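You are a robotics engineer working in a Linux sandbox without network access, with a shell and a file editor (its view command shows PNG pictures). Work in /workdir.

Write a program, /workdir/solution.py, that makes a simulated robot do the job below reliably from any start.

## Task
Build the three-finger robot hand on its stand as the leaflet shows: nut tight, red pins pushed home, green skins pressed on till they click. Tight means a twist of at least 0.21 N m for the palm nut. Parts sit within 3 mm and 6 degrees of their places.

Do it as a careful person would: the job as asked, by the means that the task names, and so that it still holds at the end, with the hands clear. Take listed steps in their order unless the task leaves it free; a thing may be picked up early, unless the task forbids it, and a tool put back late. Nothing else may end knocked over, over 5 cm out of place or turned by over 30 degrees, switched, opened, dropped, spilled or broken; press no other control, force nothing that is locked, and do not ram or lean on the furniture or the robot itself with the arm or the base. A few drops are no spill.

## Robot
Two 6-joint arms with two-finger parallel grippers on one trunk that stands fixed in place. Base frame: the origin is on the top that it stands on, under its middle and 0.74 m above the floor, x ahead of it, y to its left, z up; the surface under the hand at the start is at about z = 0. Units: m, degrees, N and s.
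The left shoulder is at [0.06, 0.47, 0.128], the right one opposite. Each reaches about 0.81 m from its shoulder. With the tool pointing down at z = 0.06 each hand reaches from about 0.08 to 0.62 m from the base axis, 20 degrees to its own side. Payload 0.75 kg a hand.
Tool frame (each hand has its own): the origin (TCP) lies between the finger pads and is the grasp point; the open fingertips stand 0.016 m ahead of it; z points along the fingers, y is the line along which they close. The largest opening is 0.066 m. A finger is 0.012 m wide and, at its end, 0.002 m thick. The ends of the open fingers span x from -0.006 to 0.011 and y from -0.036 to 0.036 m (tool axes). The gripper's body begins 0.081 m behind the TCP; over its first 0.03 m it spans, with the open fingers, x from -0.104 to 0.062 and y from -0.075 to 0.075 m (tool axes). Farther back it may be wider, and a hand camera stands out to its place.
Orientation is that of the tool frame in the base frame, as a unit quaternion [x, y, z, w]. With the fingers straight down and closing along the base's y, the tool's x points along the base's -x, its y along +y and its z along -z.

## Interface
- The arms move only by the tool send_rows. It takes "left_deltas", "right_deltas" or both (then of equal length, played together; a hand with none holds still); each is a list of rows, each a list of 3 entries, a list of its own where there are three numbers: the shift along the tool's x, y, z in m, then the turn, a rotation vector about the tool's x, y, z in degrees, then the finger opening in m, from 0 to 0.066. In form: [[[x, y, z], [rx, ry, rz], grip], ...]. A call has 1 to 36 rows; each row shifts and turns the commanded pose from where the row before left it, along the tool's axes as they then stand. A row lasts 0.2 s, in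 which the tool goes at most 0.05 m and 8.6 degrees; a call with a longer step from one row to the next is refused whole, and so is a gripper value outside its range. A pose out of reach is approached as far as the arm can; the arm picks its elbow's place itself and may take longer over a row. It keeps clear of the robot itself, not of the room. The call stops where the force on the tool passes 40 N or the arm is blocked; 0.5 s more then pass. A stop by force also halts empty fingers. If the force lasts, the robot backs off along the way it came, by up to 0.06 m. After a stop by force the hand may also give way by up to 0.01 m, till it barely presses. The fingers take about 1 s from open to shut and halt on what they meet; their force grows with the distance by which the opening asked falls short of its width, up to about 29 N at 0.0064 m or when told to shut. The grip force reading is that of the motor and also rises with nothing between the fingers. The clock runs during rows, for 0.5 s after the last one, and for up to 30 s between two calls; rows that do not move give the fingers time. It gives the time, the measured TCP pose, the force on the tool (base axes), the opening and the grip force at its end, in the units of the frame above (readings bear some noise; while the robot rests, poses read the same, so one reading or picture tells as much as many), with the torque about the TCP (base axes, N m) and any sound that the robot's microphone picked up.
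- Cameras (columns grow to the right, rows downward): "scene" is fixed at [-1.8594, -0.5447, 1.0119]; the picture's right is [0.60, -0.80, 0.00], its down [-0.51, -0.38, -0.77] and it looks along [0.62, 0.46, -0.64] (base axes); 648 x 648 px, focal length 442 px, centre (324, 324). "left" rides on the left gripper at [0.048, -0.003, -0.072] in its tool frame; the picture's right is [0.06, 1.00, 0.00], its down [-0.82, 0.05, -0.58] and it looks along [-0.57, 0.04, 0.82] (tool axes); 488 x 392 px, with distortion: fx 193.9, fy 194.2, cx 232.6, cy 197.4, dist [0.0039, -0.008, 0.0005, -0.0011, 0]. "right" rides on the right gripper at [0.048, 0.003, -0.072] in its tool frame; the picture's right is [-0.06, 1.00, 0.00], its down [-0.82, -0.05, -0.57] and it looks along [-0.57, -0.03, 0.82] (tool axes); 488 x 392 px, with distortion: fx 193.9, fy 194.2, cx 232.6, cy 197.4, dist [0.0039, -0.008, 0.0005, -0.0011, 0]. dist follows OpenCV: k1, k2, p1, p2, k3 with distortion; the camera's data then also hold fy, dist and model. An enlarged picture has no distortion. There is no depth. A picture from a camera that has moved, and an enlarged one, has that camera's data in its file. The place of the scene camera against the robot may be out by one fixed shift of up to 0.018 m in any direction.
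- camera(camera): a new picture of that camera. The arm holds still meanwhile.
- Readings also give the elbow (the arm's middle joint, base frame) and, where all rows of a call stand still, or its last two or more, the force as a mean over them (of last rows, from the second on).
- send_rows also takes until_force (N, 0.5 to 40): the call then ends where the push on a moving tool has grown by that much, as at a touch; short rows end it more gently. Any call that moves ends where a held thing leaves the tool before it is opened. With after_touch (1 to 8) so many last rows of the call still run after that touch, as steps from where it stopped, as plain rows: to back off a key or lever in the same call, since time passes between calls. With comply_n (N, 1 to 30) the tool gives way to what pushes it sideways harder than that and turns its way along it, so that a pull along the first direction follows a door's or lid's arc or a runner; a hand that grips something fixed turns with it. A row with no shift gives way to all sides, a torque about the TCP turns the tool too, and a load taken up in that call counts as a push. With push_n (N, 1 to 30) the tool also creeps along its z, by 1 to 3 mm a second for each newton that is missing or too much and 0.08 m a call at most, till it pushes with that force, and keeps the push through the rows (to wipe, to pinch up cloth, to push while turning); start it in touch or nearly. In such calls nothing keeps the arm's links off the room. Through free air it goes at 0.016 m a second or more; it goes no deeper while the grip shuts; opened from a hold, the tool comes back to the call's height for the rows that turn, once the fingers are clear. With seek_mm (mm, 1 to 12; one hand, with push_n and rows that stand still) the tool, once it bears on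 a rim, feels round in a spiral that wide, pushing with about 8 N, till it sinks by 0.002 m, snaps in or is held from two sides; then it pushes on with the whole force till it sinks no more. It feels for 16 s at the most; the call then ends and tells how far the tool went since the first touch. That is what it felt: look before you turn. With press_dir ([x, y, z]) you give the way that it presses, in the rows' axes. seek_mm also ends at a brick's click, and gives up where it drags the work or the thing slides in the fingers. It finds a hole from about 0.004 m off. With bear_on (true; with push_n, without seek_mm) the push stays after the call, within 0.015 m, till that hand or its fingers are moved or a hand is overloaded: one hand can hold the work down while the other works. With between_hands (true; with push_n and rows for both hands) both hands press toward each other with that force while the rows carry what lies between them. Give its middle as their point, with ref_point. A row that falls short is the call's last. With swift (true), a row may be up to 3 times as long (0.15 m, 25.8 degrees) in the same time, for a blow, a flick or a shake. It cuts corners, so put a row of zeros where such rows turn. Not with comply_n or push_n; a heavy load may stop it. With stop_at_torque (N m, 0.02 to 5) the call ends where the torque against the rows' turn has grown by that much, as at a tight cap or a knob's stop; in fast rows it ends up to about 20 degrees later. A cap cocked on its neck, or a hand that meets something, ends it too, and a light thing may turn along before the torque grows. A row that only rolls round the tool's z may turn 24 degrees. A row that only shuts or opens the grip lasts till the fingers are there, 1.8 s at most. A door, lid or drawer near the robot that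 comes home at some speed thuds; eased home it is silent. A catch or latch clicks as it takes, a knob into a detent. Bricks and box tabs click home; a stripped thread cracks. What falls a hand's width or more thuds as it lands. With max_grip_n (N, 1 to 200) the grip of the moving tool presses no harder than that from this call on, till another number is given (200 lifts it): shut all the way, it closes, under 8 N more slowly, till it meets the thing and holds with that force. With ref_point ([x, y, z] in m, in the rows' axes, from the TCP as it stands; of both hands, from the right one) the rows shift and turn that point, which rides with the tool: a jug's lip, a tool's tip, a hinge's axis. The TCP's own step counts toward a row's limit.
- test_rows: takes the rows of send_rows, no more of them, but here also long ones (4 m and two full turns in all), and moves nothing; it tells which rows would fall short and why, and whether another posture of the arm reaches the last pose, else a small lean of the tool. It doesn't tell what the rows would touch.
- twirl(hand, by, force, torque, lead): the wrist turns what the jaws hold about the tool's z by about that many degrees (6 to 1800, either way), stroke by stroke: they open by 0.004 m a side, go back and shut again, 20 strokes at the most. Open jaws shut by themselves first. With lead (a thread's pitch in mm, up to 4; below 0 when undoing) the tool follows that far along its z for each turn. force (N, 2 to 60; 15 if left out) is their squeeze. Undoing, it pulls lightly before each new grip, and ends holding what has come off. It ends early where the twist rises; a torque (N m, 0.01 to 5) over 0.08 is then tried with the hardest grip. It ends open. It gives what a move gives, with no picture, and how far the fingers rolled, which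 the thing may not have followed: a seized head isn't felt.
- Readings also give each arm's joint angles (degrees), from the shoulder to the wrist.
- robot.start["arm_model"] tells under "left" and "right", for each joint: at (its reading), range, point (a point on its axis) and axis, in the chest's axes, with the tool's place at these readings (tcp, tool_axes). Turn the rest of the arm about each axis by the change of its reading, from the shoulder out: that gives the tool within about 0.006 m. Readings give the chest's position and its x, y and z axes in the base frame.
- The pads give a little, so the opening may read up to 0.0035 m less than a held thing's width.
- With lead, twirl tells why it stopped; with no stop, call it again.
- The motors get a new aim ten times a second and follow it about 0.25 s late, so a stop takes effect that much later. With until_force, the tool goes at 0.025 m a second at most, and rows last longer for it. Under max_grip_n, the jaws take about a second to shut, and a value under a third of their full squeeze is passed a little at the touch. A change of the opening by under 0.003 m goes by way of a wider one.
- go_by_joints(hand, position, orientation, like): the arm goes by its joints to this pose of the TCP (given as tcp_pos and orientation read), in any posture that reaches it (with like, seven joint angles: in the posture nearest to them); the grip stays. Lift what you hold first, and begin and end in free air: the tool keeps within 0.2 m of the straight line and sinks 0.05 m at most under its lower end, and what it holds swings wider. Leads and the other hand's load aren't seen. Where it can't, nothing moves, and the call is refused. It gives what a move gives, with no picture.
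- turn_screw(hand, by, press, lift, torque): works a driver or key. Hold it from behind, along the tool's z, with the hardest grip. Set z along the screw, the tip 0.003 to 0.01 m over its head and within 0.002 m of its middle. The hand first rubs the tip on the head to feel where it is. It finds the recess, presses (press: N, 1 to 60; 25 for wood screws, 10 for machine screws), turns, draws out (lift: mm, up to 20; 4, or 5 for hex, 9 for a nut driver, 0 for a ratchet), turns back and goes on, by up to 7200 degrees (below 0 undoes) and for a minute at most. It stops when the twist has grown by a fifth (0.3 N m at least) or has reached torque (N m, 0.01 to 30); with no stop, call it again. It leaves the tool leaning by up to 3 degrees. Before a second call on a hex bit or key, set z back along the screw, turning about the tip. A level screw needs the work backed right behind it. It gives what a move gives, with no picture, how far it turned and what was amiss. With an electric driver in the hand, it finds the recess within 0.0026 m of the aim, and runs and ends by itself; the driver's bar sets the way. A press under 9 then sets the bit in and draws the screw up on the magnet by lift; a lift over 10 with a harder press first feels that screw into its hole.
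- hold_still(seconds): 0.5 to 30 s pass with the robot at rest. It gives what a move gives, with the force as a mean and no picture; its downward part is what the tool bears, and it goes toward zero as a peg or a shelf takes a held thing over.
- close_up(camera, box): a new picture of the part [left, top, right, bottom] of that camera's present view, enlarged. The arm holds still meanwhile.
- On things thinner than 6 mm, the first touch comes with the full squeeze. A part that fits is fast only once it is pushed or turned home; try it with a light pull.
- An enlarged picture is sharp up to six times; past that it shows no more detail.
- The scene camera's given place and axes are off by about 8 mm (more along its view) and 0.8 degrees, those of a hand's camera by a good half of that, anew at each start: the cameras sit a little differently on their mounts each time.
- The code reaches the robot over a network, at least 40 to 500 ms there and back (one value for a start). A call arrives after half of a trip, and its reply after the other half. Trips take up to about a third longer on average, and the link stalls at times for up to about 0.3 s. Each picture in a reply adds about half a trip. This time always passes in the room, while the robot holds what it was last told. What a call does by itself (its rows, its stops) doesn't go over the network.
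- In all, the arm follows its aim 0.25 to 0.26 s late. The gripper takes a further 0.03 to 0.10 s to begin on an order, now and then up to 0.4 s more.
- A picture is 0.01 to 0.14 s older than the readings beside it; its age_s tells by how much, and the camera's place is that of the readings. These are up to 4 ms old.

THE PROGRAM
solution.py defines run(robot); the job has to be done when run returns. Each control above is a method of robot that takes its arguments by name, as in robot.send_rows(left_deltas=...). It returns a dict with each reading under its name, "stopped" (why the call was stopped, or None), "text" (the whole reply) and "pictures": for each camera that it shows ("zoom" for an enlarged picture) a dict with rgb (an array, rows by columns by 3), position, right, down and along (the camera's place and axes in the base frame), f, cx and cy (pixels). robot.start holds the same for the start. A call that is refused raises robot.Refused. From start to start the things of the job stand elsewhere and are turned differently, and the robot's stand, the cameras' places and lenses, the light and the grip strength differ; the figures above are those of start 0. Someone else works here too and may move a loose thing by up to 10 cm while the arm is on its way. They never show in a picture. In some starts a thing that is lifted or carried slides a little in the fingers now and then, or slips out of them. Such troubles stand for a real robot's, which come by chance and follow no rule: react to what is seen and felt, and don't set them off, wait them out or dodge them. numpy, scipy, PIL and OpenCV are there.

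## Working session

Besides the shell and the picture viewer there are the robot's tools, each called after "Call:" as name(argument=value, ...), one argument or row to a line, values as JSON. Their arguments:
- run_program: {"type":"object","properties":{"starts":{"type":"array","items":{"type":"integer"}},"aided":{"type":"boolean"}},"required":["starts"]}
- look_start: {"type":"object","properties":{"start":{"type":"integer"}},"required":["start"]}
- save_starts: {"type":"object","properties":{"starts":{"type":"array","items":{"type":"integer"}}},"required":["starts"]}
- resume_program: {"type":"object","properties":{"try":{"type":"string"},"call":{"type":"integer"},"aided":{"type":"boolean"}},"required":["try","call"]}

Start 0 reads:
clock: 0.0
left_tcp_pos: [0.3959, 0.4704, 0.2043]
left_orientation: [0.003, 1.0, 0.001, -0.005]
left_force: [0.9, -0.3, -0.8]
left_torque: [-0.04, -0.02, -0.04]
left_finger_gap: 0.066
left_grasp_force: 0.1
left_joint angles: [0.0, -3.9, 0.0, 99.1, -0.1, 85.4, -0.3]
left_elbow: [0.0987, 0.4699, 0.431]
right_tcp_pos: [0.2681, -0.3216, 0.3589]
right_orientation: [-0.001, 1.0, -0.003, -0.002]
right_force: [0.5, 1.0, 0.3]
right_torque: [-0.02, 0.03, -0.03]
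right_finger_gap: 0.066
right_grasp_force: 0.2
right_joint angles: [35.6, -14.2, 0.0, 79.5, 0.0, 115.1, 35.4]
right_elbow: [0.047, -0.4789, 0.4331]
chest position: [-0.0, -0.0001, 0.1278]
chest axes: [[1.0, 0.0, 0.0], [0.0, 1.0, 0.0], [0.0, 0.0, 1.0]]
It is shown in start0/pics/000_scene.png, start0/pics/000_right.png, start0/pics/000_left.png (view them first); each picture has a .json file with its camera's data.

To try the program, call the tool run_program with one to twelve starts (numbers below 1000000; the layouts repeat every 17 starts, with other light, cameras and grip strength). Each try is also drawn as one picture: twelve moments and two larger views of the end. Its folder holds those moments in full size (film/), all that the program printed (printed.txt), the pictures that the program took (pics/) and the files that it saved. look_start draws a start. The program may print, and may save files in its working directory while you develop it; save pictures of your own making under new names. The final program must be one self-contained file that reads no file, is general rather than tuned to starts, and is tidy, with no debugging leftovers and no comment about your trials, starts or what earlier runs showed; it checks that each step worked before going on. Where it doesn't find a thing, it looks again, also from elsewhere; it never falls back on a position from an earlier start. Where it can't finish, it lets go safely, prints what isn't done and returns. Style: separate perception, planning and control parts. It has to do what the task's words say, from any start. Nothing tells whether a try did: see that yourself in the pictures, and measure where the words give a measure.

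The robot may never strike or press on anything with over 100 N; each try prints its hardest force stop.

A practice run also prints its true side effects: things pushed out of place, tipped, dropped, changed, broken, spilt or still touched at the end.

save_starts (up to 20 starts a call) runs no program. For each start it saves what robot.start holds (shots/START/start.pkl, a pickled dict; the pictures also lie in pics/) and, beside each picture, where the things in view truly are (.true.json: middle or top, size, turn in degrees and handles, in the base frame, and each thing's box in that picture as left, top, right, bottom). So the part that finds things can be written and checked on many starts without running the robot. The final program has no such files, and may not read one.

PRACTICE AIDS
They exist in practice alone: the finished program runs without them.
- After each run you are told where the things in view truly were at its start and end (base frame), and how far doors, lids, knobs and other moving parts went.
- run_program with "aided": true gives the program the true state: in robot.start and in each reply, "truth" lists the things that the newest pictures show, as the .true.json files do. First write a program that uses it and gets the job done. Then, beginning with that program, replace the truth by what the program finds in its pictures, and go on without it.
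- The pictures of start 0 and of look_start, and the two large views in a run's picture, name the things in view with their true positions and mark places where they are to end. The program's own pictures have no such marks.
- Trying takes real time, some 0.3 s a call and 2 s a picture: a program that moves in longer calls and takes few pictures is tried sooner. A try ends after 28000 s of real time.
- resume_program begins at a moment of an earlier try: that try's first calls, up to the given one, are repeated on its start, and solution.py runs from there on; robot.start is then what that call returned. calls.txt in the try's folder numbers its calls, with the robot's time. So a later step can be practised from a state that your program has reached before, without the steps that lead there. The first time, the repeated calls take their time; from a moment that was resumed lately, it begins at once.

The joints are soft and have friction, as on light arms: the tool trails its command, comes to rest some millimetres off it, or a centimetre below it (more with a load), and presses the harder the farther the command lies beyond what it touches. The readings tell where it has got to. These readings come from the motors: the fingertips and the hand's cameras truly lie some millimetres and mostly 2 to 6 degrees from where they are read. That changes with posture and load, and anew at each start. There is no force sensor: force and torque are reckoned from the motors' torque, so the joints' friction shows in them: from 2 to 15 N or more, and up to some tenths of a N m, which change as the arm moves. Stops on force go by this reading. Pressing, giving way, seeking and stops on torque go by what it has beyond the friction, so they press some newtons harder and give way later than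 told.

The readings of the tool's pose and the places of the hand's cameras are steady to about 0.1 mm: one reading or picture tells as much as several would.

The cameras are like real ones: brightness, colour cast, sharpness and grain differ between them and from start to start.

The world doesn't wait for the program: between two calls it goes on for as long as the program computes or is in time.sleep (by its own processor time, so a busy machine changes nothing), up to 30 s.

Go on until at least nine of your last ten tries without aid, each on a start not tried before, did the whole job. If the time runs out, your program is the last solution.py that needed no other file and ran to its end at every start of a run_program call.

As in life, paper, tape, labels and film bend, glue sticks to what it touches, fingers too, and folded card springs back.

```bash
cd /workdir; ls -laR . | head -60; nproc; free -g; python3 -V; pip list 2>/dev/null
```

```text
.:
total 16
drwxr-xr-x  4 agent agent 4096 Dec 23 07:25 .
drwxr-xr-x 22 root  root  4096 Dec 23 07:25 ..
drwxr-xr-x  2 agent agent 4096 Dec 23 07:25 pics
drwxr-xr-x  3 agent agent 4096 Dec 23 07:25 start0

./pics:
total 8
drwxr-xr-x 2 agent agent 4096 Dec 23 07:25 .
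drwxr-xr-x 4 agent agent 4096 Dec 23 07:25 ..

./start0:
total 12
drwxr-xr-x 3 agent agent 4096 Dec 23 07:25 .
drwxr-xr-x 4 agent agent 4096 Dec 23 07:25 ..
drwxr-xr-x 2 agent agent 4096 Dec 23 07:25 pics

./start0/pics:
total 972
drwxr-xr-x 2 agent agent   4096 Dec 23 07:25 .
drwxr-xr-x 3 agent agent   4096 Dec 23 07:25 ..
-rw-r--r-- 1 agent agent    275 Jan  1  1970 000_left.json
-rw-r--r-- 1 agent agent 198423 Jan  1  1970 000_left.png
-rw-r--r-- 1 agent agent    277 Jan  1  1970 000_right.json
-rw-r--r-- 1 agent agent 259206 Jan  1  1970 000_right.png
-rw-r--r-- 1 agent agent    200 Jan  1  1970 000_scene.json
-rw-r--r-- 1 agent agent 508821 Jan  1  1970 000_scene.png
2
               total        used        free      shared  buff/cache   available
Mem:               3           0           3           0           0           3
Swap:              0           0           0
Python 3.13.15
```

View /workdir/start0/pics/000_scene.png

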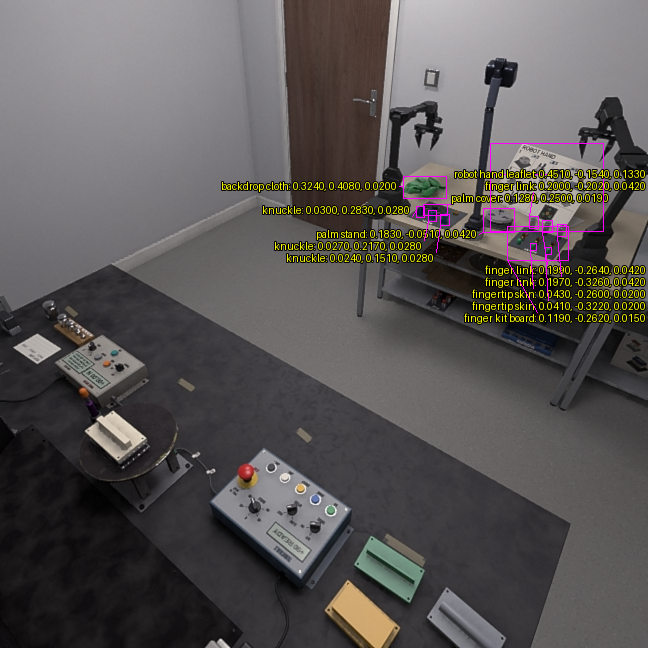

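View /workdir/start0/pics/000_right.png

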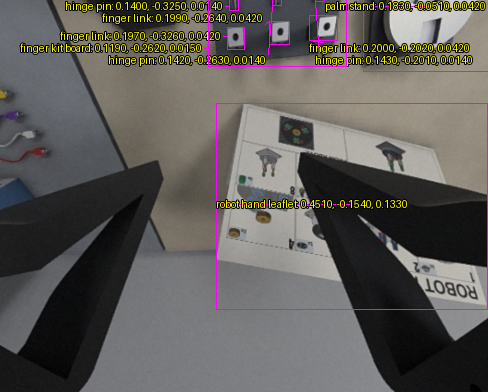

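View /workdir/start0/pics/000_left.png

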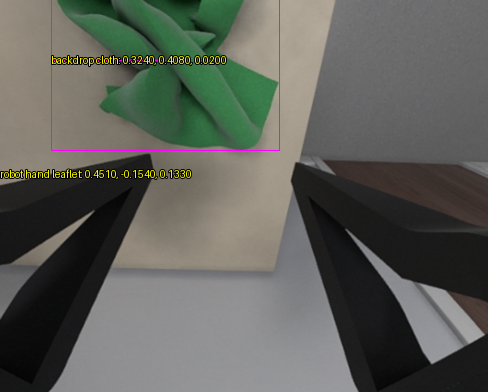

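Call:
save_starts(
  starts=[0,1,2,3,4,5,6,7,8,9,10,11,12,13,14,15,16],
)

```text
shots/0: start.pkl, pics/000_scene.true.json, pics/000_right.true.json, pics/000_left.true.json
shots/1: start.pkl, pics/000_scene.true.json, pics/000_right.true.json, pics/000_left.true.json
shots/2: start.pkl, pics/000_scene.true.json, pics/000_right.true.json, pics/000_left.true.json
shots/3: start.pkl, pics/000_scene.true.json, pics/000_right.true.json, pics/000_left.true.json
shots/4: start.pkl, pics/000_scene.true.json, pics/000_right.true.json, pics/000_left.true.json
shots/5: start.pkl, pics/000_scene.true.json, pics/000_right.true.json, pics/000_left.true.json
shots/6: start.pkl, pics/000_scene.true.json, pics/000_right.true.json, pics/000_left.true.json
shots/7: start.pkl, pics/000_scene.true.json, pics/000_right.true.json, pics/000_left.true.json
shots/8: start.pkl, pics/000_scene.true.json, pics/000_right.true.json, pics/000_left.true.json
shots/9: start.pkl, pics/000_scene.true.json, pics/000_right.true.json, pics/000_left.true.json
shots/10: start.pkl, pics/000_scene.true.json, pics/000_right.true.json, pics/000_left.true.json
shots/11: start.pkl, pics/000_scene.true.json, pics/000_right.true.json, pics/000_left.true.json
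shots/12: start.pkl, pics/000_scene.true.json, pics/000_right.true.json, pics/000_left.true.json
shots/13: start.pkl, pics/000_scene.true.json, pics/000_right.true.json, pics/000_left.true.json
shots/14: start.pkl, pics/000_scene.true.json, pics/000_right.true.json, pics/000_left.true.json
shots/15: start.pkl, pics/000_scene.true.json, pics/000_right.true.json, pics/000_left.true.json
shots/16: start.pkl, pics/000_scene.true.json, pics/000_right.true.json, pics/000_left.true.json
```

```bash
cd /workdir; ls shots/0 shots/0/pics; cat shots/0/pics/000_scene.true.json; echo; cat shots/0/pics/000_right.true.json; python3 -c "
import pickle
d=pickle.load(open('shots/0/start.pkl','rb'))
for k,v in d.items():
    if k=='pictures':
        for c,p in v.items(): print(c,{a:(b if a!='rgb' else b.shape) for a,b in p.items()})
    else: print(k,':',v)
"
```

```text
shots/0:
pics
start.pkl

shots/0/pics:
000_left.json
000_left.png
000_left.true.json
000_right.json
000_right.png
000_right.true.json
000_scene.json
000_scene.png
000_scene.true.json
{"time_s": 0.0, "things": [{"name": "palm stand", "centre": [0.183, -0.051, 0.042], "size": [0.13, 0.13, 0.083], "yaw": -82.0, "tilt": 0, "foot_top_z": [0.0, 0.083], "box": [483, 208, 514, 232]}, {"name": "palm cover", "centre": [0.128, 0.25, 0.019], "size": [0.12, 0.12, 0.023], "yaw": -93.0, "tilt": 0, "foot_top_z": [0.007, 0.03], "box": [423, 204, 447, 215]}, {"name": "knuckle", "centre": [0.03, 0.283, 0.028], "size": [0.03, 0.024, 0.041], "yaw": -93.0, "tilt": 0, "foot_top_z": [0.007, 0.048], "box": [416, 206, 424, 217]}, {"name": "finger link", "centre": [0.2, -0.202, 0.042], "size": [0.022, 0.02, 0.067], "yaw": -91.0, "tilt": 0, "foot_top_z": [0.008, 0.075], "box": [529, 216, 538, 228]}, {"name": "hinge pin", "centre": [0.143, -0.201,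 0.014], "size": [0.013, 0.013, 0.038], "yaw": -91.0, "tilt": 90, "foot_top_z": [0.007, 0.02]}, {"name": "knuckle", "centre": [0.027, 0.217, 0.028], "size": [0.03, 0.024, 0.041], "yaw": -93.0, "tilt": 0, "foot_top_z": [0.007, 0.048], "box": [428, 210, 436, 221]}, {"name": "finger link", "centre": [0.199, -0.264, 0.042], "size": [0.022, 0.02, 0.067], "yaw": -91.0, "tilt": 0, "foot_top_z": [0.008, 0.075], "box": [542, 220, 552, 232]}, {"name": "hinge pin", "centre": [0.142, -0.263, 0.014], "size": [0.013, 0.013, 0.038], "yaw": -91.0, "tilt": 90, "foot_top_z": [0.007, 0.02]}, {"name": "knuckle", "centre": [0.024, 0.151, 0.028], "size": [0.03, 0.024, 0.041], "yaw": -93.0, "tilt": 0, "foot_top_z": [0.007, 0.048], "box": [440, 214, 449, 225]}, {"name": "finger link", "centre": [0.197, -0.326, 0.042], "size": [0.022, 0.02, 0.067], "yaw": -91.0, "tilt": 0, "foot_top_z": [0.008, 0.075], "box": [557, 224, 566, 236]}, {"name": "hinge pin", "centre": [0.14, -0.325, 0.014], "size": [0.013, 0.013, 0.038], "yaw": -91.0, "tilt": 90, "foot_top_z": [0.007, 0.02]}, {"name": "fingertip skin", "centre": [0.043, -0.26, 0.02], "size": [0.019, 0.019, 0.027], "yaw": -91.0, "tilt": 0, "foot_top_z": [0.007, 0.034], "box": [530, 243, 536, 250]}, {"name": "fingertip skin", "centre": [0.041, -0.322, 0.02], "size": [0.019, 0.019, 0.027], "yaw": -91.0, "tilt": 0, "foot_top_z": [0.007, 0.034], "box": [545, 247, 551, 254]}, {"name": "backdrop cloth", "centre": [0.324, 0.408, 0.02], "corners": [[0.223, 0.483, 0.005], [0.236, 0.349, 0.008], [0.404, 0.318, 0.012], [0.436, 0.501, 0.025]], "top_z": 0.068, "own_corners": [[0.223, 0.483, 0.005], [0.269, 0.387, 0.001], [0.374, 0.317, 0.001], [0.364, 0.528, 0.001]], "lies_open": 0.28, "box": [403, 176, 446, 198]}, {"name": "robot hand leaflet", "centre": [0.451,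 -0.154, 0.133], "size": [0.42, 0.193, 0.265], "yaw": -108.0, "tilt": 0, "foot_top_z": [0.0, 0.265], "box": [490, 143, 603, 231]}, {"name": "finger kit board", "centre": [0.119, -0.262, 0.015], "size": [0.2, 0.22, 0.029], "yaw": -91.0, "tilt": 0, "foot_top_z": [0.0, 0.029], "box": [507, 226, 568, 260]}]}
{"time_s": 0.0, "things": [{"name": "palm stand", "centre": [0.183, -0.051, 0.042], "size": [0.13, 0.13, 0.083], "yaw": -82.0, "tilt": 0, "foot_top_z": [0.0, 0.083], "box": [363, -23, 490, 71]}, {"name": "palm cover", "centre": [0.128, 0.25, 0.019], "size": [0.12, 0.12, 0.023], "yaw": -93.0, "tilt": 0, "foot_top_z": [0.007, 0.03]}, {"name": "knuckle", "centre": [0.03, 0.283, 0.028], "size": [0.03, 0.024, 0.041], "yaw": -93.0, "tilt": 0, "foot_top_z": [0.007, 0.048]}, {"name": "finger link", "centre": [0.2, -0.202, 0.042], "size": [0.022, 0.02, 0.067], "yaw": -91.0, "tilt": 0, "foot_top_z": [0.008, 0.075], "box": [309, 15, 337, 40]}, {"name": "hinge pin", "centre": [0.143, -0.201, 0.014], "size": [0.013, 0.013, 0.038], "yaw": -91.0, "tilt": 90, "foot_top_z": [0.007, 0.02], "box": [315, -25, 324, 1]}, {"name": "knuckle", "centre": [0.027, 0.217, 0.028], "size": [0.03, 0.024, 0.041], "yaw": -93.0, "tilt": 0, "foot_top_z": [0.007, 0.048]}, {"name": "finger link", "centre": [0.199, -0.264, 0.042], "size": [0.022, 0.02, 0.067], "yaw": -91.0, "tilt": 0, "foot_top_z": [0.008, 0.075], "box": [269, 21, 289, 44]}, {"name": "hinge pin", "centre": [0.142, -0.263, 0.014], "size": [0.013, 0.013, 0.038], "yaw": -91.0, "tilt": 90, "foot_top_z": [0.007, 0.02], "box": [272, -26, 281, 5]}, {"name": "knuckle", "centre": [0.024, 0.151, 0.028], "size": [0.03, 0.024, 0.041], "yaw": -93.0, "tilt": 0, "foot_top_z": [0.007, 0.048]}, {"name": "finger link", "centre": [0.197, -0.326, 0.042], "size":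 [0.022, 0.02, 0.067], "yaw": -91.0, "tilt": 0, "foot_top_z": [0.008, 0.075], "box": [227, 27, 244, 49]}, {"name": "hinge pin", "centre": [0.14, -0.325, 0.014], "size": [0.013, 0.013, 0.038], "yaw": -91.0, "tilt": 90, "foot_top_z": [0.007, 0.02], "box": [229, -26, 238, 10]}, {"name": "fingertip skin", "centre": [0.043, -0.26, 0.02], "size": [0.019, 0.019, 0.027], "yaw": -91.0, "tilt": 0, "foot_top_z": [0.007, 0.034]}, {"name": "fingertip skin", "centre": [0.041, -0.322, 0.02], "size": [0.019, 0.019, 0.027], "yaw": -91.0, "tilt": 0, "foot_top_z": [0.007, 0.034]}, {"name": "backdrop cloth", "centre": [0.324, 0.408, 0.02], "corners": [[0.223, 0.483, 0.005], [0.236, 0.349, 0.008], [0.404, 0.318, 0.012], [0.436, 0.501, 0.025]], "top_z": 0.068, "own_corners": [[0.223, 0.483, 0.005], [0.269, 0.387, 0.001], [0.374, 0.317, 0.001], [0.364, 0.528, 0.001]], "lies_open": 0.28}, {"name": "robot hand leaflet", "centre": [0.451, -0.154, 0.133], "size": [0.42, 0.193, 0.265], "yaw": -108.0, "tilt": 0, "foot_top_z": [0.0, 0.265], "box": [216, 103, 487, 309]}, {"name": "finger kit board", "centre": [0.119, -0.262, 0.015], "size": [0.2, 0.22, 0.029], "yaw": -91.0, "tilt": 0, "foot_top_z": [0.0, 0.029], "box": [208, -26, 346, 66]}]}stopped : None
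text : clock: 0.0
left_tcp_pos: [0.3959, 0.4704, 0.2043]
left_orientation: [0.003, 1.0, 0.001, -0.005]
left_force: [0.9, -0.3, -0.8]
left_torque: [-0.04, -0.02, -0.04]
left_finger_gap: 0.066
left_grasp_force: 0.1
left_joint angles: [0.0, -3.9, 0.0, 99.1, -0.1, 85.4, -0.3]
left_elbow: [0.0987, 0.4699, 0.431]
right_tcp_pos: [0.2681, -0.3216, 0.3589]
right_orientation: [-0.001, 1.0, -0.003, -0.002]
right_force: [0.5, 1.0, 0.3]
right_torque: [-0.02, 0.03, -0.03]
right_finger_gap: 0.066
right_grasp_force: 0.2
right_joint angles: [35.6, -14.2, 0.0, 79.5, 0.0, 115.1, 35.4]
right_elbow: [0.047, -0.4789, 0.4331]
chest position: [-0.0, -0.0001, 0.1278]
chest axes: [[1.0, 0.0, 0.0], [0.0, 1.0, 0.0], [0.0, 0.0, 1.0]]
clock : 0.0
left_tcp_pos : [0.3959, 0.4704, 0.2043]
left_orientation : [0.003, 1.0, 0.001, -0.005]
left_force : [0.9, -0.3, -0.8]
left_torque : [-0.04, -0.02, -0.04]
left_finger_gap : 0.066
left_grasp_force : 0.1
left_joint angles : [0.0, -3.9, 0.0, 99.1, -0.1, 85.4, -0.3]
left_elbow : [0.0987, 0.4699, 0.431]
right_tcp_pos : [0.2681, -0.3216, 0.3589]
right_orientation : [-0.001, 1.0, -0.003, -0.002]
right_force : [0.5, 1.0, 0.3]
right_torque : [-0.02, 0.03, -0.03]
right_finger_gap : 0.066
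right_grasp_force : 0.2
right_joint angles : [35.6, -14.2, 0.0, 79.5, 0.0, 115.1, 35.4]
right_elbow : [0.047, -0.4789, 0.4331]
chest position : [-0.0, -0.0001, 0.1278]
chest axes : [[1.0, 0.0, 0.0], [0.0, 1.0, 0.0], [0.0, 0.0, 1.0]]
scene {'position': array([-1.8594, -0.5447,  1.0119]), 'right': array([ 0.5952, -0.8036,  0.    ]), 'down': array([-0.5129, -0.3799, -0.7698]), 'along': array([ 0.6186,  0.4582, -0.6383]), 'f': 442.5, 'cx': 324.0, 'cy': 324.0, 'age_s': 0.066, 'rgb': (648, 648, 3)}
right {'position': array([ 0.2198, -0.3189,  0.4302]), 'right': array([ 0.0574,  0.9983, -0.0052]), 'down': array([ 0.8203, -0.0442,  0.5703]), 'along': array([ 0.5691, -0.037 , -0.8214]), 'f': 193.9, 'cx': 232.6, 'cy': 197.4, 'fy': 194.2, 'dist': array([ 0.0039, -0.008 ,  0.0005, -0.0011,  0.    ]), 'model': 'radial', 'age_s': 0.02, 'rgb': (392, 488, 3)}
left {'position': array([0.349 , 0.4678, 0.2758]), 'right': array([-0.0559,  0.9984,  0.0033]), 'down': array([0.8231, 0.0442, 0.5661]), 'along': array([ 0.5651,  0.0345, -0.8243]), 'f': 193.9, 'cx': 232.6, 'cy': 197.4, 'fy': 194.2, 'dist': array([ 0.0039, -0.008 ,  0.0005, -0.0011,  0.    ]), 'model': 'radial', 'age_s': 0.047, 'rgb': (392, 488, 3)}
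arm_model : {'left': {'at': [0.04, -3.87, 0.0, 99.1, -0.14, 85.4, -0.27], 'range': [[-175.0, 175.0], [-104.0, 70.0], [0.0, 0.0], [2.0, 178.0], [-175.0, 175.0], [-105.0, 126.0], [-175.0, 175.0]], 'point': [[0.06, 0.47, -0.048], [0.06, 0.47, 0.0], [0.06, 0.47, 0.0], [0.0992, 0.47, 0.3034], [0.2983, 0.4698, 0.2852], [0.3979, 0.4698, 0.276], [0.3968, 0.47, 0.1713]], 'axis': [[0.0, 0.0, -1.0], [0.0007, 1.0, 0.0], [0.0, 0.0, 0.0], [0.0007, 1.0, 0.0], [-0.9958, 0.0007, 0.0911], [0.0009, 1.0, 0.0024], [0.0109, -0.0024, 0.9999]], 'slides': [False, False, False, False, False, False, False], 'tcp': [0.3958, 0.4702, 0.0763], 'tool_axes': [[-0.9999, 0.0048, 0.0101], [0.0049, 1.0, 0.0023], [-0.0101, 0.0024, -0.9999]]}, 'right': {'at': [35.56, -14.17, 0.0, 79.5, -0.03, 115.12, 35.41], 'range': [[-175.0, 175.0], [-104.0, 70.0], [0.0, 0.0], [2.0, 178.0], [-175.0, 175.0], [-105.0, 126.0], [-175.0, 175.0]], 'point': [[0.06, -0.47, -0.048], [0.06, -0.47, 0.0], [0.06, -0.47, 0.0], [0.0472, -0.4791, 0.3055], [0.1951, -0.3734, 0.389], [0.269, -0.3206, 0.4307], [0.2684, -0.3211, 0.326]], 'axis': [[0.0, 0.0, 1.0], [-0.5815, 0.8135, 0.0], [0.0, 0.0, 0.0], [-0.5815, 0.8135, 0.0], [0.7392, 0.5285, 0.4174], [-0.5814, 0.8136, -0.0004], [-0.0061, -0.0049, -1.0]], 'slides': [False, False, False, False, False, False, False], 'tcp': [0.2679, -0.3216, 0.231], 'tool_axes': [[-1.0, -0.0016, 0.0053], [-0.0016, 1.0, -0.0049], [-0.0053, -0.0049, -1.0]]}}
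```

```bash
cd /workdir; python3 -c "
import json,glob,pickle
for s in range(17):
    things={}
    for f in glob.glob(f'shots/{s}/pics/*.true.json'):
        for t in json.load(open(f))['things']:
            things[(t['name'],tuple(t['centre']))]=t
    d=pickle.load(open(f'shots/{s}/start.pkl','rb'))
    print('== start',s, d['left_tcp_pos'],d['left_orientation'],d['right_tcp_pos'],d['right_orientation'],d['chest position'],d['pictures']['scene']['position'], d['arm_model']['left']['point'][1])
    for k,t in sorted(things.items()):
        print('   ',t['name'],t['centre'],t.get('size'),t.get('yaw'),t.get('tilt'),t.get('foot_top_z'))
" > all_truth.txt; head -150 all_truth.txt
```

```text
== start 0 [0.3959, 0.4704, 0.2043] [0.003, 1.0, 0.001, -0.005] [0.2681, -0.3216, 0.3589] [-0.001, 1.0, -0.003, -0.002] [-0.0, -0.0001, 0.1278] [-1.8594 -0.5447  1.0119] [0.06, 0.47, 0.0]
    backdrop cloth [0.324, 0.408, 0.02] None None None None
    finger kit board [0.119, -0.262, 0.015] [0.2, 0.22, 0.029] -91.0 0 [0.0, 0.029]
    finger link [0.197, -0.326, 0.042] [0.022, 0.02, 0.067] -91.0 0 [0.008, 0.075]
    finger link [0.199, -0.264, 0.042] [0.022, 0.02, 0.067] -91.0 0 [0.008, 0.075]
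    finger link [0.2, -0.202, 0.042] [0.022, 0.02, 0.067] -91.0 0 [0.008, 0.075]
    fingertip skin [0.041, -0.322, 0.02] [0.019, 0.019, 0.027] -91.0 0 [0.007, 0.034]
    fingertip skin [0.043, -0.26, 0.02] [0.019, 0.019, 0.027] -91.0 0 [0.007, 0.034]
    hinge pin [0.14, -0.325, 0.014] [0.013, 0.013, 0.038] -91.0 90 [0.007, 0.02]
    hinge pin [0.142, -0.263, 0.014] [0.013, 0.013, 0.038] -91.0 90 [0.007, 0.02]
    hinge pin [0.143, -0.201, 0.014] [0.013, 0.013, 0.038] -91.0 90 [0.007, 0.02]
    knuckle [0.024, 0.151, 0.028] [0.03, 0.024, 0.041] -93.0 0 [0.007, 0.048]
    knuckle [0.027, 0.217, 0.028] [0.03, 0.024, 0.041] -93.0 0 [0.007, 0.048]
    knuckle [0.03, 0.283, 0.028] [0.03, 0.024, 0.041] -93.0 0 [0.007, 0.048]
    palm cover [0.128, 0.25, 0.019] [0.12, 0.12, 0.023] -93.0 0 [0.007, 0.03]
    palm stand [0.183, -0.051, 0.042] [0.13, 0.13, 0.083] -82.0 0 [0.0, 0.083]
    robot hand leaflet [0.451, -0.154, 0.133] [0.42, 0.193, 0.265] -108.0 0 [0.0, 0.265]
== start 1 [0.3967, 0.4707, 0.307] [0.001, 1.0, 0.001, -0.004] [0.2863, -0.3591, 0.311] [-0.001, 1.0, -0.002, -0.003] [-0.0, 0.0001, 0.128] [-1.9287 -0.7255  1.4303] [0.06, 0.47, 0.0]
    backdrop cloth [0.324, 0.408, 0.02] None None None None
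    finger link [0.224, -0.329, 0.042] [0.022, 0.02, 0.067] -90.0 0 [0.008, 0.075]
    finger link [0.224, -0.267, 0.042] [0.022, 0.02, 0.067] -90.0 0 [0.008, 0.075]
    finger link [0.225, -0.205, 0.042] [0.022, 0.02, 0.067] -90.0 0 [0.008, 0.075]
    fingertip skin [0.068, -0.328, 0.02] [0.019, 0.019, 0.027] -90.0 0 [0.007, 0.034]
    fingertip skin [0.068, -0.266, 0.02] [0.019, 0.019, 0.027] -90.0 0 [0.007, 0.034]
    fingertip skin [0.069, -0.204, 0.02] [0.019, 0.019, 0.027] -90.0 0 [0.007, 0.034]
    hinge pin [0.167, -0.329, 0.014] [0.013, 0.013, 0.038] -90.0 90 [0.007, 0.02]
    hinge pin [0.167, -0.267, 0.014] [0.013, 0.013, 0.038] -90.0 90 [0.007, 0.02]
    hinge pin [0.168, -0.205, 0.014] [0.013, 0.013, 0.038] -90.0 90 [0.007, 0.02]
    knuckle [0.045, 0.161, 0.028] [0.03, 0.024, 0.041] -94.0 0 [0.007, 0.048]
    knuckle [0.05, 0.227, 0.028] [0.03, 0.024, 0.041] -94.0 0 [0.007, 0.048]
    knuckle [0.055, 0.292, 0.028] [0.03, 0.024, 0.041] -94.0 0 [0.007, 0.048]
    palm cover [0.153, 0.257, 0.019] [0.12, 0.12, 0.023] -94.0 0 [0.007, 0.03]
    palm nut [0.162, 0.15, 0.014] [0.03, 0.03, 0.014] -94.0 0 [0.007, 0.021]
    palm stand [0.159, -0.057, 0.042] [0.13, 0.13, 0.083] -75.0 0 [0.0, 0.083]
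== start 2 [0.3965, 0.4699, 0.2714] [-0.001, 1.0, 0.001, -0.004] [0.2819, -0.3462, 0.2767] [-0.001, 1.0, -0.003, -0.003] [-0.0002, -0.0001, 0.128] [-1.5943  0.978   1.0566] [0.06, 0.47, 0.0]
    backdrop cloth [0.324, 0.408, 0.02] None None None None
    finger kit board [0.141, -0.272, 0.015] [0.2, 0.22, 0.029] -94.0 0 [0.0, 0.029]
    finger link [0.216, -0.34, 0.042] [0.022, 0.02, 0.067] -94.0 0 [0.008, 0.075]
    finger link [0.22, -0.278, 0.042] [0.022, 0.02, 0.067] -94.0 0 [0.008, 0.075]
    finger link [0.225, -0.216, 0.042] [0.022, 0.02, 0.067] -94.0 0 [0.008, 0.075]
    hinge pin [0.159, -0.336, 0.014] [0.013, 0.013, 0.038] -94.0 90 [0.007, 0.02]
    hinge pin [0.164, -0.274, 0.014] [0.013, 0.013, 0.038] -94.0 90 [0.007, 0.02]
    hinge pin [0.168, -0.212, 0.014] [0.013, 0.013, 0.038] -94.0 90 [0.007, 0.02]
    knuckle [0.026, 0.141, 0.028] [0.03, 0.024, 0.041] -94.0 0 [0.007, 0.048]
    knuckle [0.03, 0.207, 0.028] [0.03, 0.024, 0.041] -94.0 0 [0.007, 0.048]
    knuckle [0.034, 0.273, 0.028] [0.03, 0.024, 0.041] -94.0 0 [0.007, 0.048]
    palm cover [0.132, 0.238, 0.019] [0.12, 0.12, 0.023] -94.0 0 [0.007, 0.03]
    palm stand [0.197, -0.037, 0.042] [0.13, 0.13, 0.083] -67.0 0 [0.0, 0.083]
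    robot hand leaflet [0.459, -0.072, 0.133] [0.42, 0.193, 0.265] -88.0 0 [0.0, 0.265]
== start 3 [0.3956, 0.4697, 0.2265] [0.0, 1.0, 0.001, -0.005] [0.3156, -0.3335, 0.2311] [-0.002, 1.0, -0.003, -0.004] [0.0002, 0.0, 0.128] [-1.181  -1.0282  1.2458] [0.06, 0.47, 0.0]
    backdrop cloth [0.324, 0.408, 0.02] None None None None
    finger kit board [0.126, -0.266, 0.015] [0.2, 0.22, 0.029] -90.0 0 [0.0, 0.029]
    finger link [0.206, -0.328, 0.042] [0.022, 0.02, 0.067] -90.0 0 [0.008, 0.075]
    finger link [0.206, -0.266, 0.042] [0.022, 0.02, 0.067] -90.0 0 [0.008, 0.075]
    finger link [0.206, -0.204, 0.042] [0.022, 0.02, 0.067] -90.0 0 [0.008, 0.075]
    fingertip skin [0.05, -0.327, 0.02] [0.019, 0.019, 0.027] -90.0 0 [0.007, 0.034]
    fingertip skin [0.05, -0.265, 0.02] [0.019, 0.019, 0.027] -90.0 0 [0.007, 0.034]
    fingertip skin [0.05, -0.203, 0.02] [0.019, 0.019, 0.027] -90.0 0 [0.007, 0.034]
    knuckle [0.048, 0.145, 0.028] [0.03, 0.024, 0.041] -94.0 0 [0.007, 0.048]
    knuckle [0.052, 0.211, 0.028] [0.03, 0.024, 0.041] -94.0 0 [0.007, 0.048]
    knuckle [0.057, 0.276, 0.028] [0.03, 0.024, 0.041] -94.0 0 [0.007, 0.048]
    knuckle kit board [0.114, 0.206, 0.008] [0.22, 0.22, 0.015] -94.0 0 [0.0, 0.015]
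    palm cover [0.155, 0.242, 0.019] [0.12, 0.12, 0.023] -94.0 0 [0.007, 0.03]
    palm stand [0.14, -0.01, 0.042] [0.13, 0.13, 0.083] -101.0 0 [0.0, 0.083]
    robot hand leaflet [0.444, -0.072, 0.133] [0.42, 0.193, 0.265] -73.0 0 [0.0, 0.265]
== start 4 [0.3958, 0.4697, 0.2042] [0.0, 1.0, 0.001, -0.004] [0.3487, -0.3651, 0.3234] [-0.001, 1.0, -0.002, -0.003] [0.0001, 0.0001, 0.128] [-0.2457  1.1306  1.2505] [0.06, 0.47, 0.0]
    backdrop cloth [0.324, 0.408, 0.02] None None None None
    finger kit board [0.1, -0.267, 0.015] [0.2, 0.22, 0.029] -89.0 0 [0.0, 0.029]
    finger link [0.18, -0.266, 0.042] [0.022, 0.02, 0.067] -89.0 0 [0.008, 0.075]
    finger link [0.18, -0.204, 0.042] [0.022, 0.02, 0.067] -89.0 0 [0.008, 0.075]
    finger link [0.181, -0.328, 0.042] [0.022, 0.02, 0.067] -89.0 0 [0.008, 0.075]
    knuckle [0.045, 0.158, 0.028] [0.03, 0.024, 0.041] -97.0 0 [0.007, 0.048]
    knuckle [0.054, 0.223, 0.028] [0.03, 0.024, 0.041] -97.0 0 [0.007, 0.048]
    knuckle [0.063, 0.289, 0.028] [0.03, 0.024, 0.041] -97.0 0 [0.007, 0.048]
    knuckle kit board [0.116, 0.215, 0.008] [0.22, 0.22, 0.015] -97.0 0 [0.0, 0.015]
    palm cover [0.158, 0.248, 0.019] [0.12, 0.12, 0.023] -97.0 0 [0.007, 0.03]
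    palm stand [0.135, -0.04, 0.042] [0.13, 0.13, 0.083] -92.0 0 [0.0, 0.083]
    robot hand leaflet [0.462, -0.008, 0.133] [0.42, 0.193, 0.265] -95.0 0 [0.0, 0.265]
== start 5 [0.3956, 0.4699, 0.2043] [0.003, 1.0, 0.001, -0.005] [0.3, -0.4441, 0.3343] [-0.001, 1.0, -0.002, -0.002] [-0.0002, -0.0, 0.1279] [-1.5182  0.8951  1.2032] [0.06, 0.47, 0.0]
    backdrop cloth [0.324, 0.408, 0.02] None None None None
    finger kit board [0.126, -0.266, 0.015] [0.2, 0.22, 0.029] -88.0 0 [0.0, 0.029]
    finger link [0.204, -0.201, 0.042] [0.022, 0.02, 0.067] -88.0 0 [0.008, 0.075]
    finger link [0.206, -0.263, 0.042] [0.022, 0.02, 0.067] -88.0 0 [0.008, 0.075]
    finger link [0.208, -0.325, 0.042] [0.022, 0.02, 0.067] -88.0 0 [0.008, 0.075]
    hinge pin [0.147, -0.203, 0.014] [0.013, 0.013, 0.038] -88.0 90 [0.007, 0.02]
    hinge pin [0.149, -0.265, 0.014] [0.013, 0.013, 0.038] -88.0 90 [0.007, 0.02]
    hinge pin [0.151, -0.327, 0.014] [0.013, 0.013, 0.038] -88.0 90 [0.007, 0.02]
    knuckle [0.027, 0.158, 0.028] [0.03, 0.024, 0.041] -103.0 0 [0.007, 0.048]
    knuckle [0.041, 0.222, 0.028] [0.03, 0.024, 0.041] -103.0 0 [0.007, 0.048]
    knuckle [0.056, 0.286, 0.028] [0.03, 0.024, 0.041] -103.0 0 [0.007, 0.048]
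    knuckle kit board [0.102, 0.209, 0.008] [0.22, 0.22, 0.015] -103.0 0 [0.0, 0.015]
    palm cover [0.147, 0.237, 0.019] [0.12, 0.12, 0.023] -103.0 0 [0.007, 0.03]
    palm nut [0.141, 0.13, 0.014] [0.03, 0.03, 0.014] -103.0 0 [0.007, 0.021]
    palm stand [0.192, -0.032, 0.042] [0.13, 0.13, 0.083] -74.0 0 [0.0, 0.083]
    robot hand leaflet [0.455, -0.1, 0.133] [0.42, 0.193, 0.265] -73.0 0 [0.0, 0.265]
== start 6 [0.3969, 0.4707, 0.2606] [0.001, 1.0, 0.001, -0.005] [0.3017, -0.3452, 0.2646] [0.0, 1.0, -0.004, -0.003] [-0.0, -0.0002, 0.128] [-1.5608 -0.7461  1.2016] [0.06, 0.47, 0.0]
    backdrop cloth [0.324, 0.408, 0.02] None None None None
    finger kit board [0.149, -0.277, 0.015] [0.2, 0.22, 0.029] -90.0 0 [0.0, 0.029]
    finger link [0.228, -0.339, 0.042] [0.022, 0.02, 0.067] -90.0 0 [0.008, 0.075]
    finger link [0.229, -0.277, 0.042] [0.022, 0.02, 0.067] -90.0 0 [0.008, 0.075]
    finger link [0.229, -0.215, 0.042] [0.022, 0.02, 0.067] -90.0 0 [0.008, 0.075]
    hinge pin [0.171, -0.339, 0.014] [0.013, 0.013, 0.038] -90.0 90 [0.007, 0.02]
    hinge pin [0.172, -0.277, 0.014] [0.013, 0.013, 0.038] -90.0 90 [0.007, 0.02]
    hinge pin [0.172, -0.215, 0.014] [0.013, 0.013, 0.038] -90.0 90 [0.007, 0.02]
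    knuckle [0.012, 0.273, 0.028] [0.03, 0.024, 0.041] -76.0 0 [0.007, 0.048]
    knuckle [0.027, 0.209, 0.028] [0.03, 0.024, 0.041] -76.0 0 [0.007, 0.048]
    knuckle [0.043, 0.145, 0.028] [0.03, 0.024, 0.041] -76.0 0 [0.007, 0.048]
    palm cover [0.116, 0.269, 0.019] [0.12, 0.12, 0.023] -76.0 0 [0.007, 0.03]
    palm stand [0.144, -0.024, 0.042] [0.13, 0.13, 0.083] -89.0 0 [0.0, 0.083]
    robot hand leaflet [0.473, -0.041, 0.133] [0.42, 0.193, 0.265] -98.0 0 [0.0, 0.265]
== start 7 [0.3958, 0.4696, 0.2041] [0.0, 1.0, 0.001, -0.005] [0.2682, -0.3216, 0.3471] [-0.001, 1.0, -0.004, -0.004] [0.0, -0.0002, 0.1281] [-0.992  -0.9361  1.343 ] [0.06, 0.47, 0.0]
    backdrop cloth [0.324, 0.408, 0.02] None None None None
    finger kit board [0.118, -0.265, 0.015] [0.2, 0.22, 0.029] -87.0 0 [0.0, 0.029]
    finger link [0.195, -0.199, 0.042] [0.022, 0.02, 0.067] -87.0 0 [0.008, 0.075]
    finger link [0.198, -0.261, 0.042] [0.022, 0.02, 0.067] -87.0 0 [0.008, 0.075]
    finger link [0.201, -0.323, 0.042] [0.022, 0.02, 0.067] -87.0 0 [0.008, 0.075]
    hinge pin [0.138, -0.202, 0.014] [0.013, 0.013, 0.038] -87.0 90 [0.007, 0.02]
    hinge pin [0.141, -0.264, 0.014] [0.013, 0.013, 0.038] -87.0 90 [0.007, 0.02]
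    hinge pin [0.144, -0.326, 0.014] [0.013, 0.013, 0.038] -87.0 90 [0.007, 0.02]
    knuckle [0.008, 0.279, 0.028] [0.03, 0.024, 0.041] -86.0 0 [0.007, 0.048]
    knuckle [0.013, 0.213, 0.028] [0.03, 0.024, 0.041] -86.0 0 [0.007, 0.048]
    knuckle [0.017, 0.147, 0.028] [0.03, 0.024, 0.041] -86.0 0 [0.007, 0.048]
    palm cover [0.11, 0.258, 0.019] [0.12, 0.12, 0.023] -86.0 0 [0.007, 0.03]
    palm stand [0.208, -0.026, 0.042] [0.13, 0.13, 0.083] -118.0 0 [0.0, 0.083]
    robot hand leaflet [0.447, 0.052, 0.133] [0.42, 0.193, 0.265] -90.0 0 [0.0, 0.265]
== start 8 [0.3965, 0.4707, 0.2545] [0.0, 1.0, 0.0, -0.005] [0.3393, -0.4827, 0.2593] [-0.002, 1.0, -0.001, -0.004] [-0.0, 0.0, 0.128] [-1.7925  1.0535  1.3594] [0.06, 0.47, 0.0]
    backdrop cloth [0.324, 0.408, 0.02] None None None None
    finger kit board [0.107, -0.272, 0.015] [0.2, 0.22, 0.029] -94.0 0 [0.0, 0.029]
    finger link [0.183, -0.339, 0.042] [0.022, 0.02, 0.067] -94.0 0 [0.008, 0.075]
    finger link [0.187, -0.277, 0.042] [0.022, 0.02, 0.067] -94.0 0 [0.008, 0.075]
    finger link [0.191, -0.215, 0.042] [0.022, 0.02, 0.067] -94.0 0 [0.008, 0.075]
    fingertip skin [0.031, -0.267, 0.02] [0.019, 0.019, 0.027] -94.0 0 [0.007, 0.034]
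    knuckle [0.026, 0.289, 0.028] [0.03, 0.024, 0.041] -89.0 0 [0.007, 0.048]
    knuckle [0.027, 0.223, 0.028] [0.03, 0.024, 0.041] -89.0 0 [0.007, 0.048]
    knuckle [0.028, 0.157, 0.028] [0.03, 0.024, 0.041] -89.0 0 [0.007, 0.048]
    palm cover [0.127, 0.263, 0.019] [0.12, 0.12, 0.023] -89.0 0 [0.007, 0.03]
    palm nut [0.145, 0.157, 0.014] [0.03, 0.03, 0.014] -89.0 0 [0.007, 0.021]
    palm stand [0.167, -0.01, 0.042] [0.13, 0.13, 0.083] -83.0 0 [0.0, 0.083]
== start 9 [0.3968, 0.4696, 0.2752] [-0.001, 1.0, 0.001, -0.004] [0.3557, -0.4467, 0.2802] [-0.002, 1.0, 0.0, -0.004] [0.0001, 0.0, 0.1279] [-1.5615 -0.688   1.3124] [0.06, 0.47, 0.0]
    backdrop cloth [0.324, 0.408, 0.02] None None None None
    finger kit board [0.133, -0.273, 0.015] [0.2, 0.22, 0.029] -90.0 0 [0.0, 0.029]
    finger link [0.213, -0.336, 0.042] [0.022, 0.02, 0.067] -90.0 0 [0.008, 0.075]
    finger link [0.213, -0.274, 0.042] [0.022, 0.02, 0.067] -90.0 0 [0.008, 0.075]
    finger link [0.213, -0.212, 0.042] [0.022, 0.02, 0.067] -90.0 0 [0.008, 0.075]
    fingertip skin [0.057, -0.335, 0.02] [0.019, 0.019, 0.027] -90.0 0 [0.007, 0.034]
    knuckle [0.011, 0.163, 0.028] [0.03, 0.024, 0.041] -94.0 0 [0.007, 0.048]
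    knuckle [0.016, 0.229, 0.028] [0.03, 0.024, 0.041] -94.0 0 [0.007, 0.048]
    knuckle [0.021, 0.294, 0.028] [0.03, 0.024, 0.041] -94.0 0 [0.007, 0.048]
    palm cover [0.119, 0.259, 0.019] [0.12, 0.12, 0.023] -94.0 0 [0.007, 0.03]
    palm nut [0.128, 0.152, 0.014] [0.03, 0.03, 0.014] -94.0 0 [0.007, 0.021]
```

```bash
cd /workdir; grep -E "==|palm stand|board|leaflet" all_truth.txt | cut -c1-110 | tail -38; mkdir -p dev; cat > solution.py <<'EOF'
import numpy as np
from scipy.spatial.transform import Rotation as Rot
from PIL import Image

def pose(r, hand):
    return np.array(r[hand + "_tcp_pos"]), Rot.from_quat(r[hand + "_orientation"]).as_matrix()

def rows_to(p0, R0, p1, R1, grip, step=0.03, ang=8.0):
    rv = Rot.from_matrix(R0.T @ R1).as_rotvec()
    n = int(max(1, np.ceil(np.linalg.norm(p1 - p0) / step), np.ceil(np.degrees(np.linalg.norm(rv)) / ang)))
    rows = []
    R = R0
    for i in range(n):
        d = R.T @ (p1 - p0) / n
        rows.append([d.tolist(), np.degrees(rv / n).tolist(), grip])
        R = R @ Rot.from_rotvec(rv / n).as_matrix()
    return rows

def down(yaw, pitch=0):
    R = np.array([[-1, 0, 0], [0, 1, 0], [0, 0, -1.]])
    return Rot.from_euler("z", yaw, degrees=True).as_matrix() @ Rot.from_euler("y", pitch, degrees=True).as_matrix() @ R

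def run(robot):
    st = robot.start
    cmd = {h: pose(st, h) for h in ("left", "right")}
    def go(h, p, R, grip=0.066):
        rows = rows_to(*cmd[h], np.array(p), R, grip)
        for i in range(0, len(rows), 36):
            r = robot.send_rows(**{h + "_deltas": rows[i:i + 36]})
        cmd[h] = (np.array(p), R)
        print(r["text"]); print(list(r["pictures"]))
        return r
    go("right", [0.25, -0.25, 0.25], down(20, -15))
    r = robot.camera(camera="right")
    print(r["text"], r.keys())
    r = robot.close_up(camera="right", box=[100, 0, 400, 240])
    print(r["text"], {k: (v if k != "rgb" else v.shape) for k, v in r["pictures"]["zoom"].items()})
    go("right", [0.15, -0.26, 0.16], down(20, 25))
    robot.camera(camera="right")
    go("right", [0.19, -0.08, 0.20], down(70, 25))
    robot.camera(camera="right")
    go("left", [0.12, 0.22, 0.16], down(-70, 25))
    robot.camera(camera="left")
    robot.close_up(camera="scene", box=[480, 130, 620, 270])
EOF
```

```text
== start 7 [0.3958, 0.4696, 0.2041] [0.0, 1.0, 0.001, -0.005] [0.2682, -0.3216, 0.3471] [-0.001, 1.0, -0.004, 
    finger kit board [0.118, -0.265, 0.015] [0.2, 0.22, 0.029] -87.0 0 [0.0, 0.029]
    palm stand [0.208, -0.026, 0.042] [0.13, 0.13, 0.083] -118.0 0 [0.0, 0.083]
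    robot hand leaflet [0.447, 0.052, 0.133] [0.42, 0.193, 0.265] -90.0 0 [0.0, 0.265]
== start 8 [0.3965, 0.4707, 0.2545] [0.0, 1.0, 0.0, -0.005] [0.3393, -0.4827, 0.2593] [-0.002, 1.0, -0.001, -0
    finger kit board [0.107, -0.272, 0.015] [0.2, 0.22, 0.029] -94.0 0 [0.0, 0.029]
    palm stand [0.167, -0.01, 0.042] [0.13, 0.13, 0.083] -83.0 0 [0.0, 0.083]
== start 9 [0.3968, 0.4696, 0.2752] [-0.001, 1.0, 0.001, -0.004] [0.3557, -0.4467, 0.2802] [-0.002, 1.0, 0.0, 
    finger kit board [0.133, -0.273, 0.015] [0.2, 0.22, 0.029] -90.0 0 [0.0, 0.029]
    palm stand [0.172, -0.01, 0.042] [0.13, 0.13, 0.083] -111.0 0 [0.0, 0.083]
== start 10 [0.3967, 0.4704, 0.2878] [0.0, 1.0, -0.001, -0.003] [0.3319, -0.5024, 0.2914] [0.001, 1.0, 0.0, -0
    finger kit board [0.143, -0.266, 0.015] [0.2, 0.22, 0.029] -86.0 0 [0.0, 0.029]
    palm stand [0.177, -0.067, 0.042] [0.13, 0.13, 0.083] -85.0 0 [0.0, 0.083]
    robot hand leaflet [0.449, 0.095, 0.133] [0.42, 0.193, 0.265] -93.0 0 [0.0, 0.265]
== start 11 [0.3957, 0.4696, 0.2043] [0.0, 1.0, 0.001, -0.005] [0.3289, -0.4557, 0.322] [-0.001, 1.0, -0.001, 
    finger kit board [0.125, -0.265, 0.015] [0.2, 0.22, 0.029] -92.0 0 [0.0, 0.029]
    knuckle kit board [0.091, 0.213, 0.008] [0.22, 0.22, 0.015] -100.0 0 [0.0, 0.015]
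    palm stand [0.148, -0.042, 0.042] [0.13, 0.13, 0.083] -63.0 0 [0.0, 0.083]
== start 12 [0.3964, 0.4699, 0.2877] [-0.001, 1.0, 0.001, -0.005] [0.3159, -0.4772, 0.2924] [-0.002, 1.0, -0.0
    finger kit board [0.152, -0.268, 0.015] [0.2, 0.22, 0.029] -90.0 0 [0.0, 0.029]
    palm stand [0.158, -0.047, 0.042] [0.13, 0.13, 0.083] -68.0 0 [0.0, 0.083]
    robot hand leaflet [0.459, -0.122, 0.133] [0.42, 0.193, 0.265] -104.0 0 [0.0, 0.265]
== start 13 [0.3973, 0.4695, 0.2981] [-0.001, 1.0, 0.001, -0.004] [0.3319, -0.3738, 0.3028] [-0.001, 1.0, -0.0
    finger kit board [0.092, -0.269, 0.015] [0.2, 0.22, 0.029] -89.0 0 [0.0, 0.029]
    palm stand [0.156, -0.022, 0.042] [0.13, 0.13, 0.083] -122.0 0 [0.0, 0.083]
    robot hand leaflet [0.448, -0.097, 0.133] [0.42, 0.193, 0.265] -101.0 0 [0.0, 0.265]
== start 14 [0.3965, 0.4709, 0.2784] [0.0, 1.0, 0.0, -0.005] [0.3101, -0.3214, 0.2845] [-0.002, 1.0, -0.003, -
    finger kit board [0.123, -0.275, 0.015] [0.2, 0.22, 0.029] -87.0 0 [0.0, 0.029]
    palm stand [0.142, -0.037, 0.042] [0.13, 0.13, 0.083] -90.0 0 [0.0, 0.083]
    robot hand leaflet [0.469, -0.088, 0.133] [0.42, 0.193, 0.265] -104.0 0 [0.0, 0.265]
== start 15 [0.3956, 0.471, 0.2048] [0.0, 1.0, 0.001, -0.004] [0.3092, -0.3712, 0.3311] [-0.001, 1.0, -0.002, 
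    finger kit board [0.13, -0.26, 0.015] [0.2, 0.22, 0.029] -90.0 0 [0.0, 0.029]
    palm stand [0.152, -0.042, 0.042] [0.13, 0.13, 0.083] -114.0 0 [0.0, 0.083]
    robot hand leaflet [0.468, 0.056, 0.133] [0.42, 0.193, 0.265] -79.0 0 [0.0, 0.265]
== start 16 [0.3955, 0.4698, 0.2047] [0.0, 1.0, 0.001, -0.005] [0.3363, -0.4013, 0.3144] [-0.001, 1.0, -0.003,
    finger kit board [0.115, -0.276, 0.015] [0.2, 0.22, 0.029] -89.0 0 [0.0, 0.029]
    knuckle kit board [0.147, 0.204, 0.008] [0.22, 0.22, 0.015] -92.0 0 [0.0, 0.015]
    palm stand [0.195, -0.025, 0.042] [0.13, 0.13, 0.083] -69.0 0 [0.0, 0.083]
```

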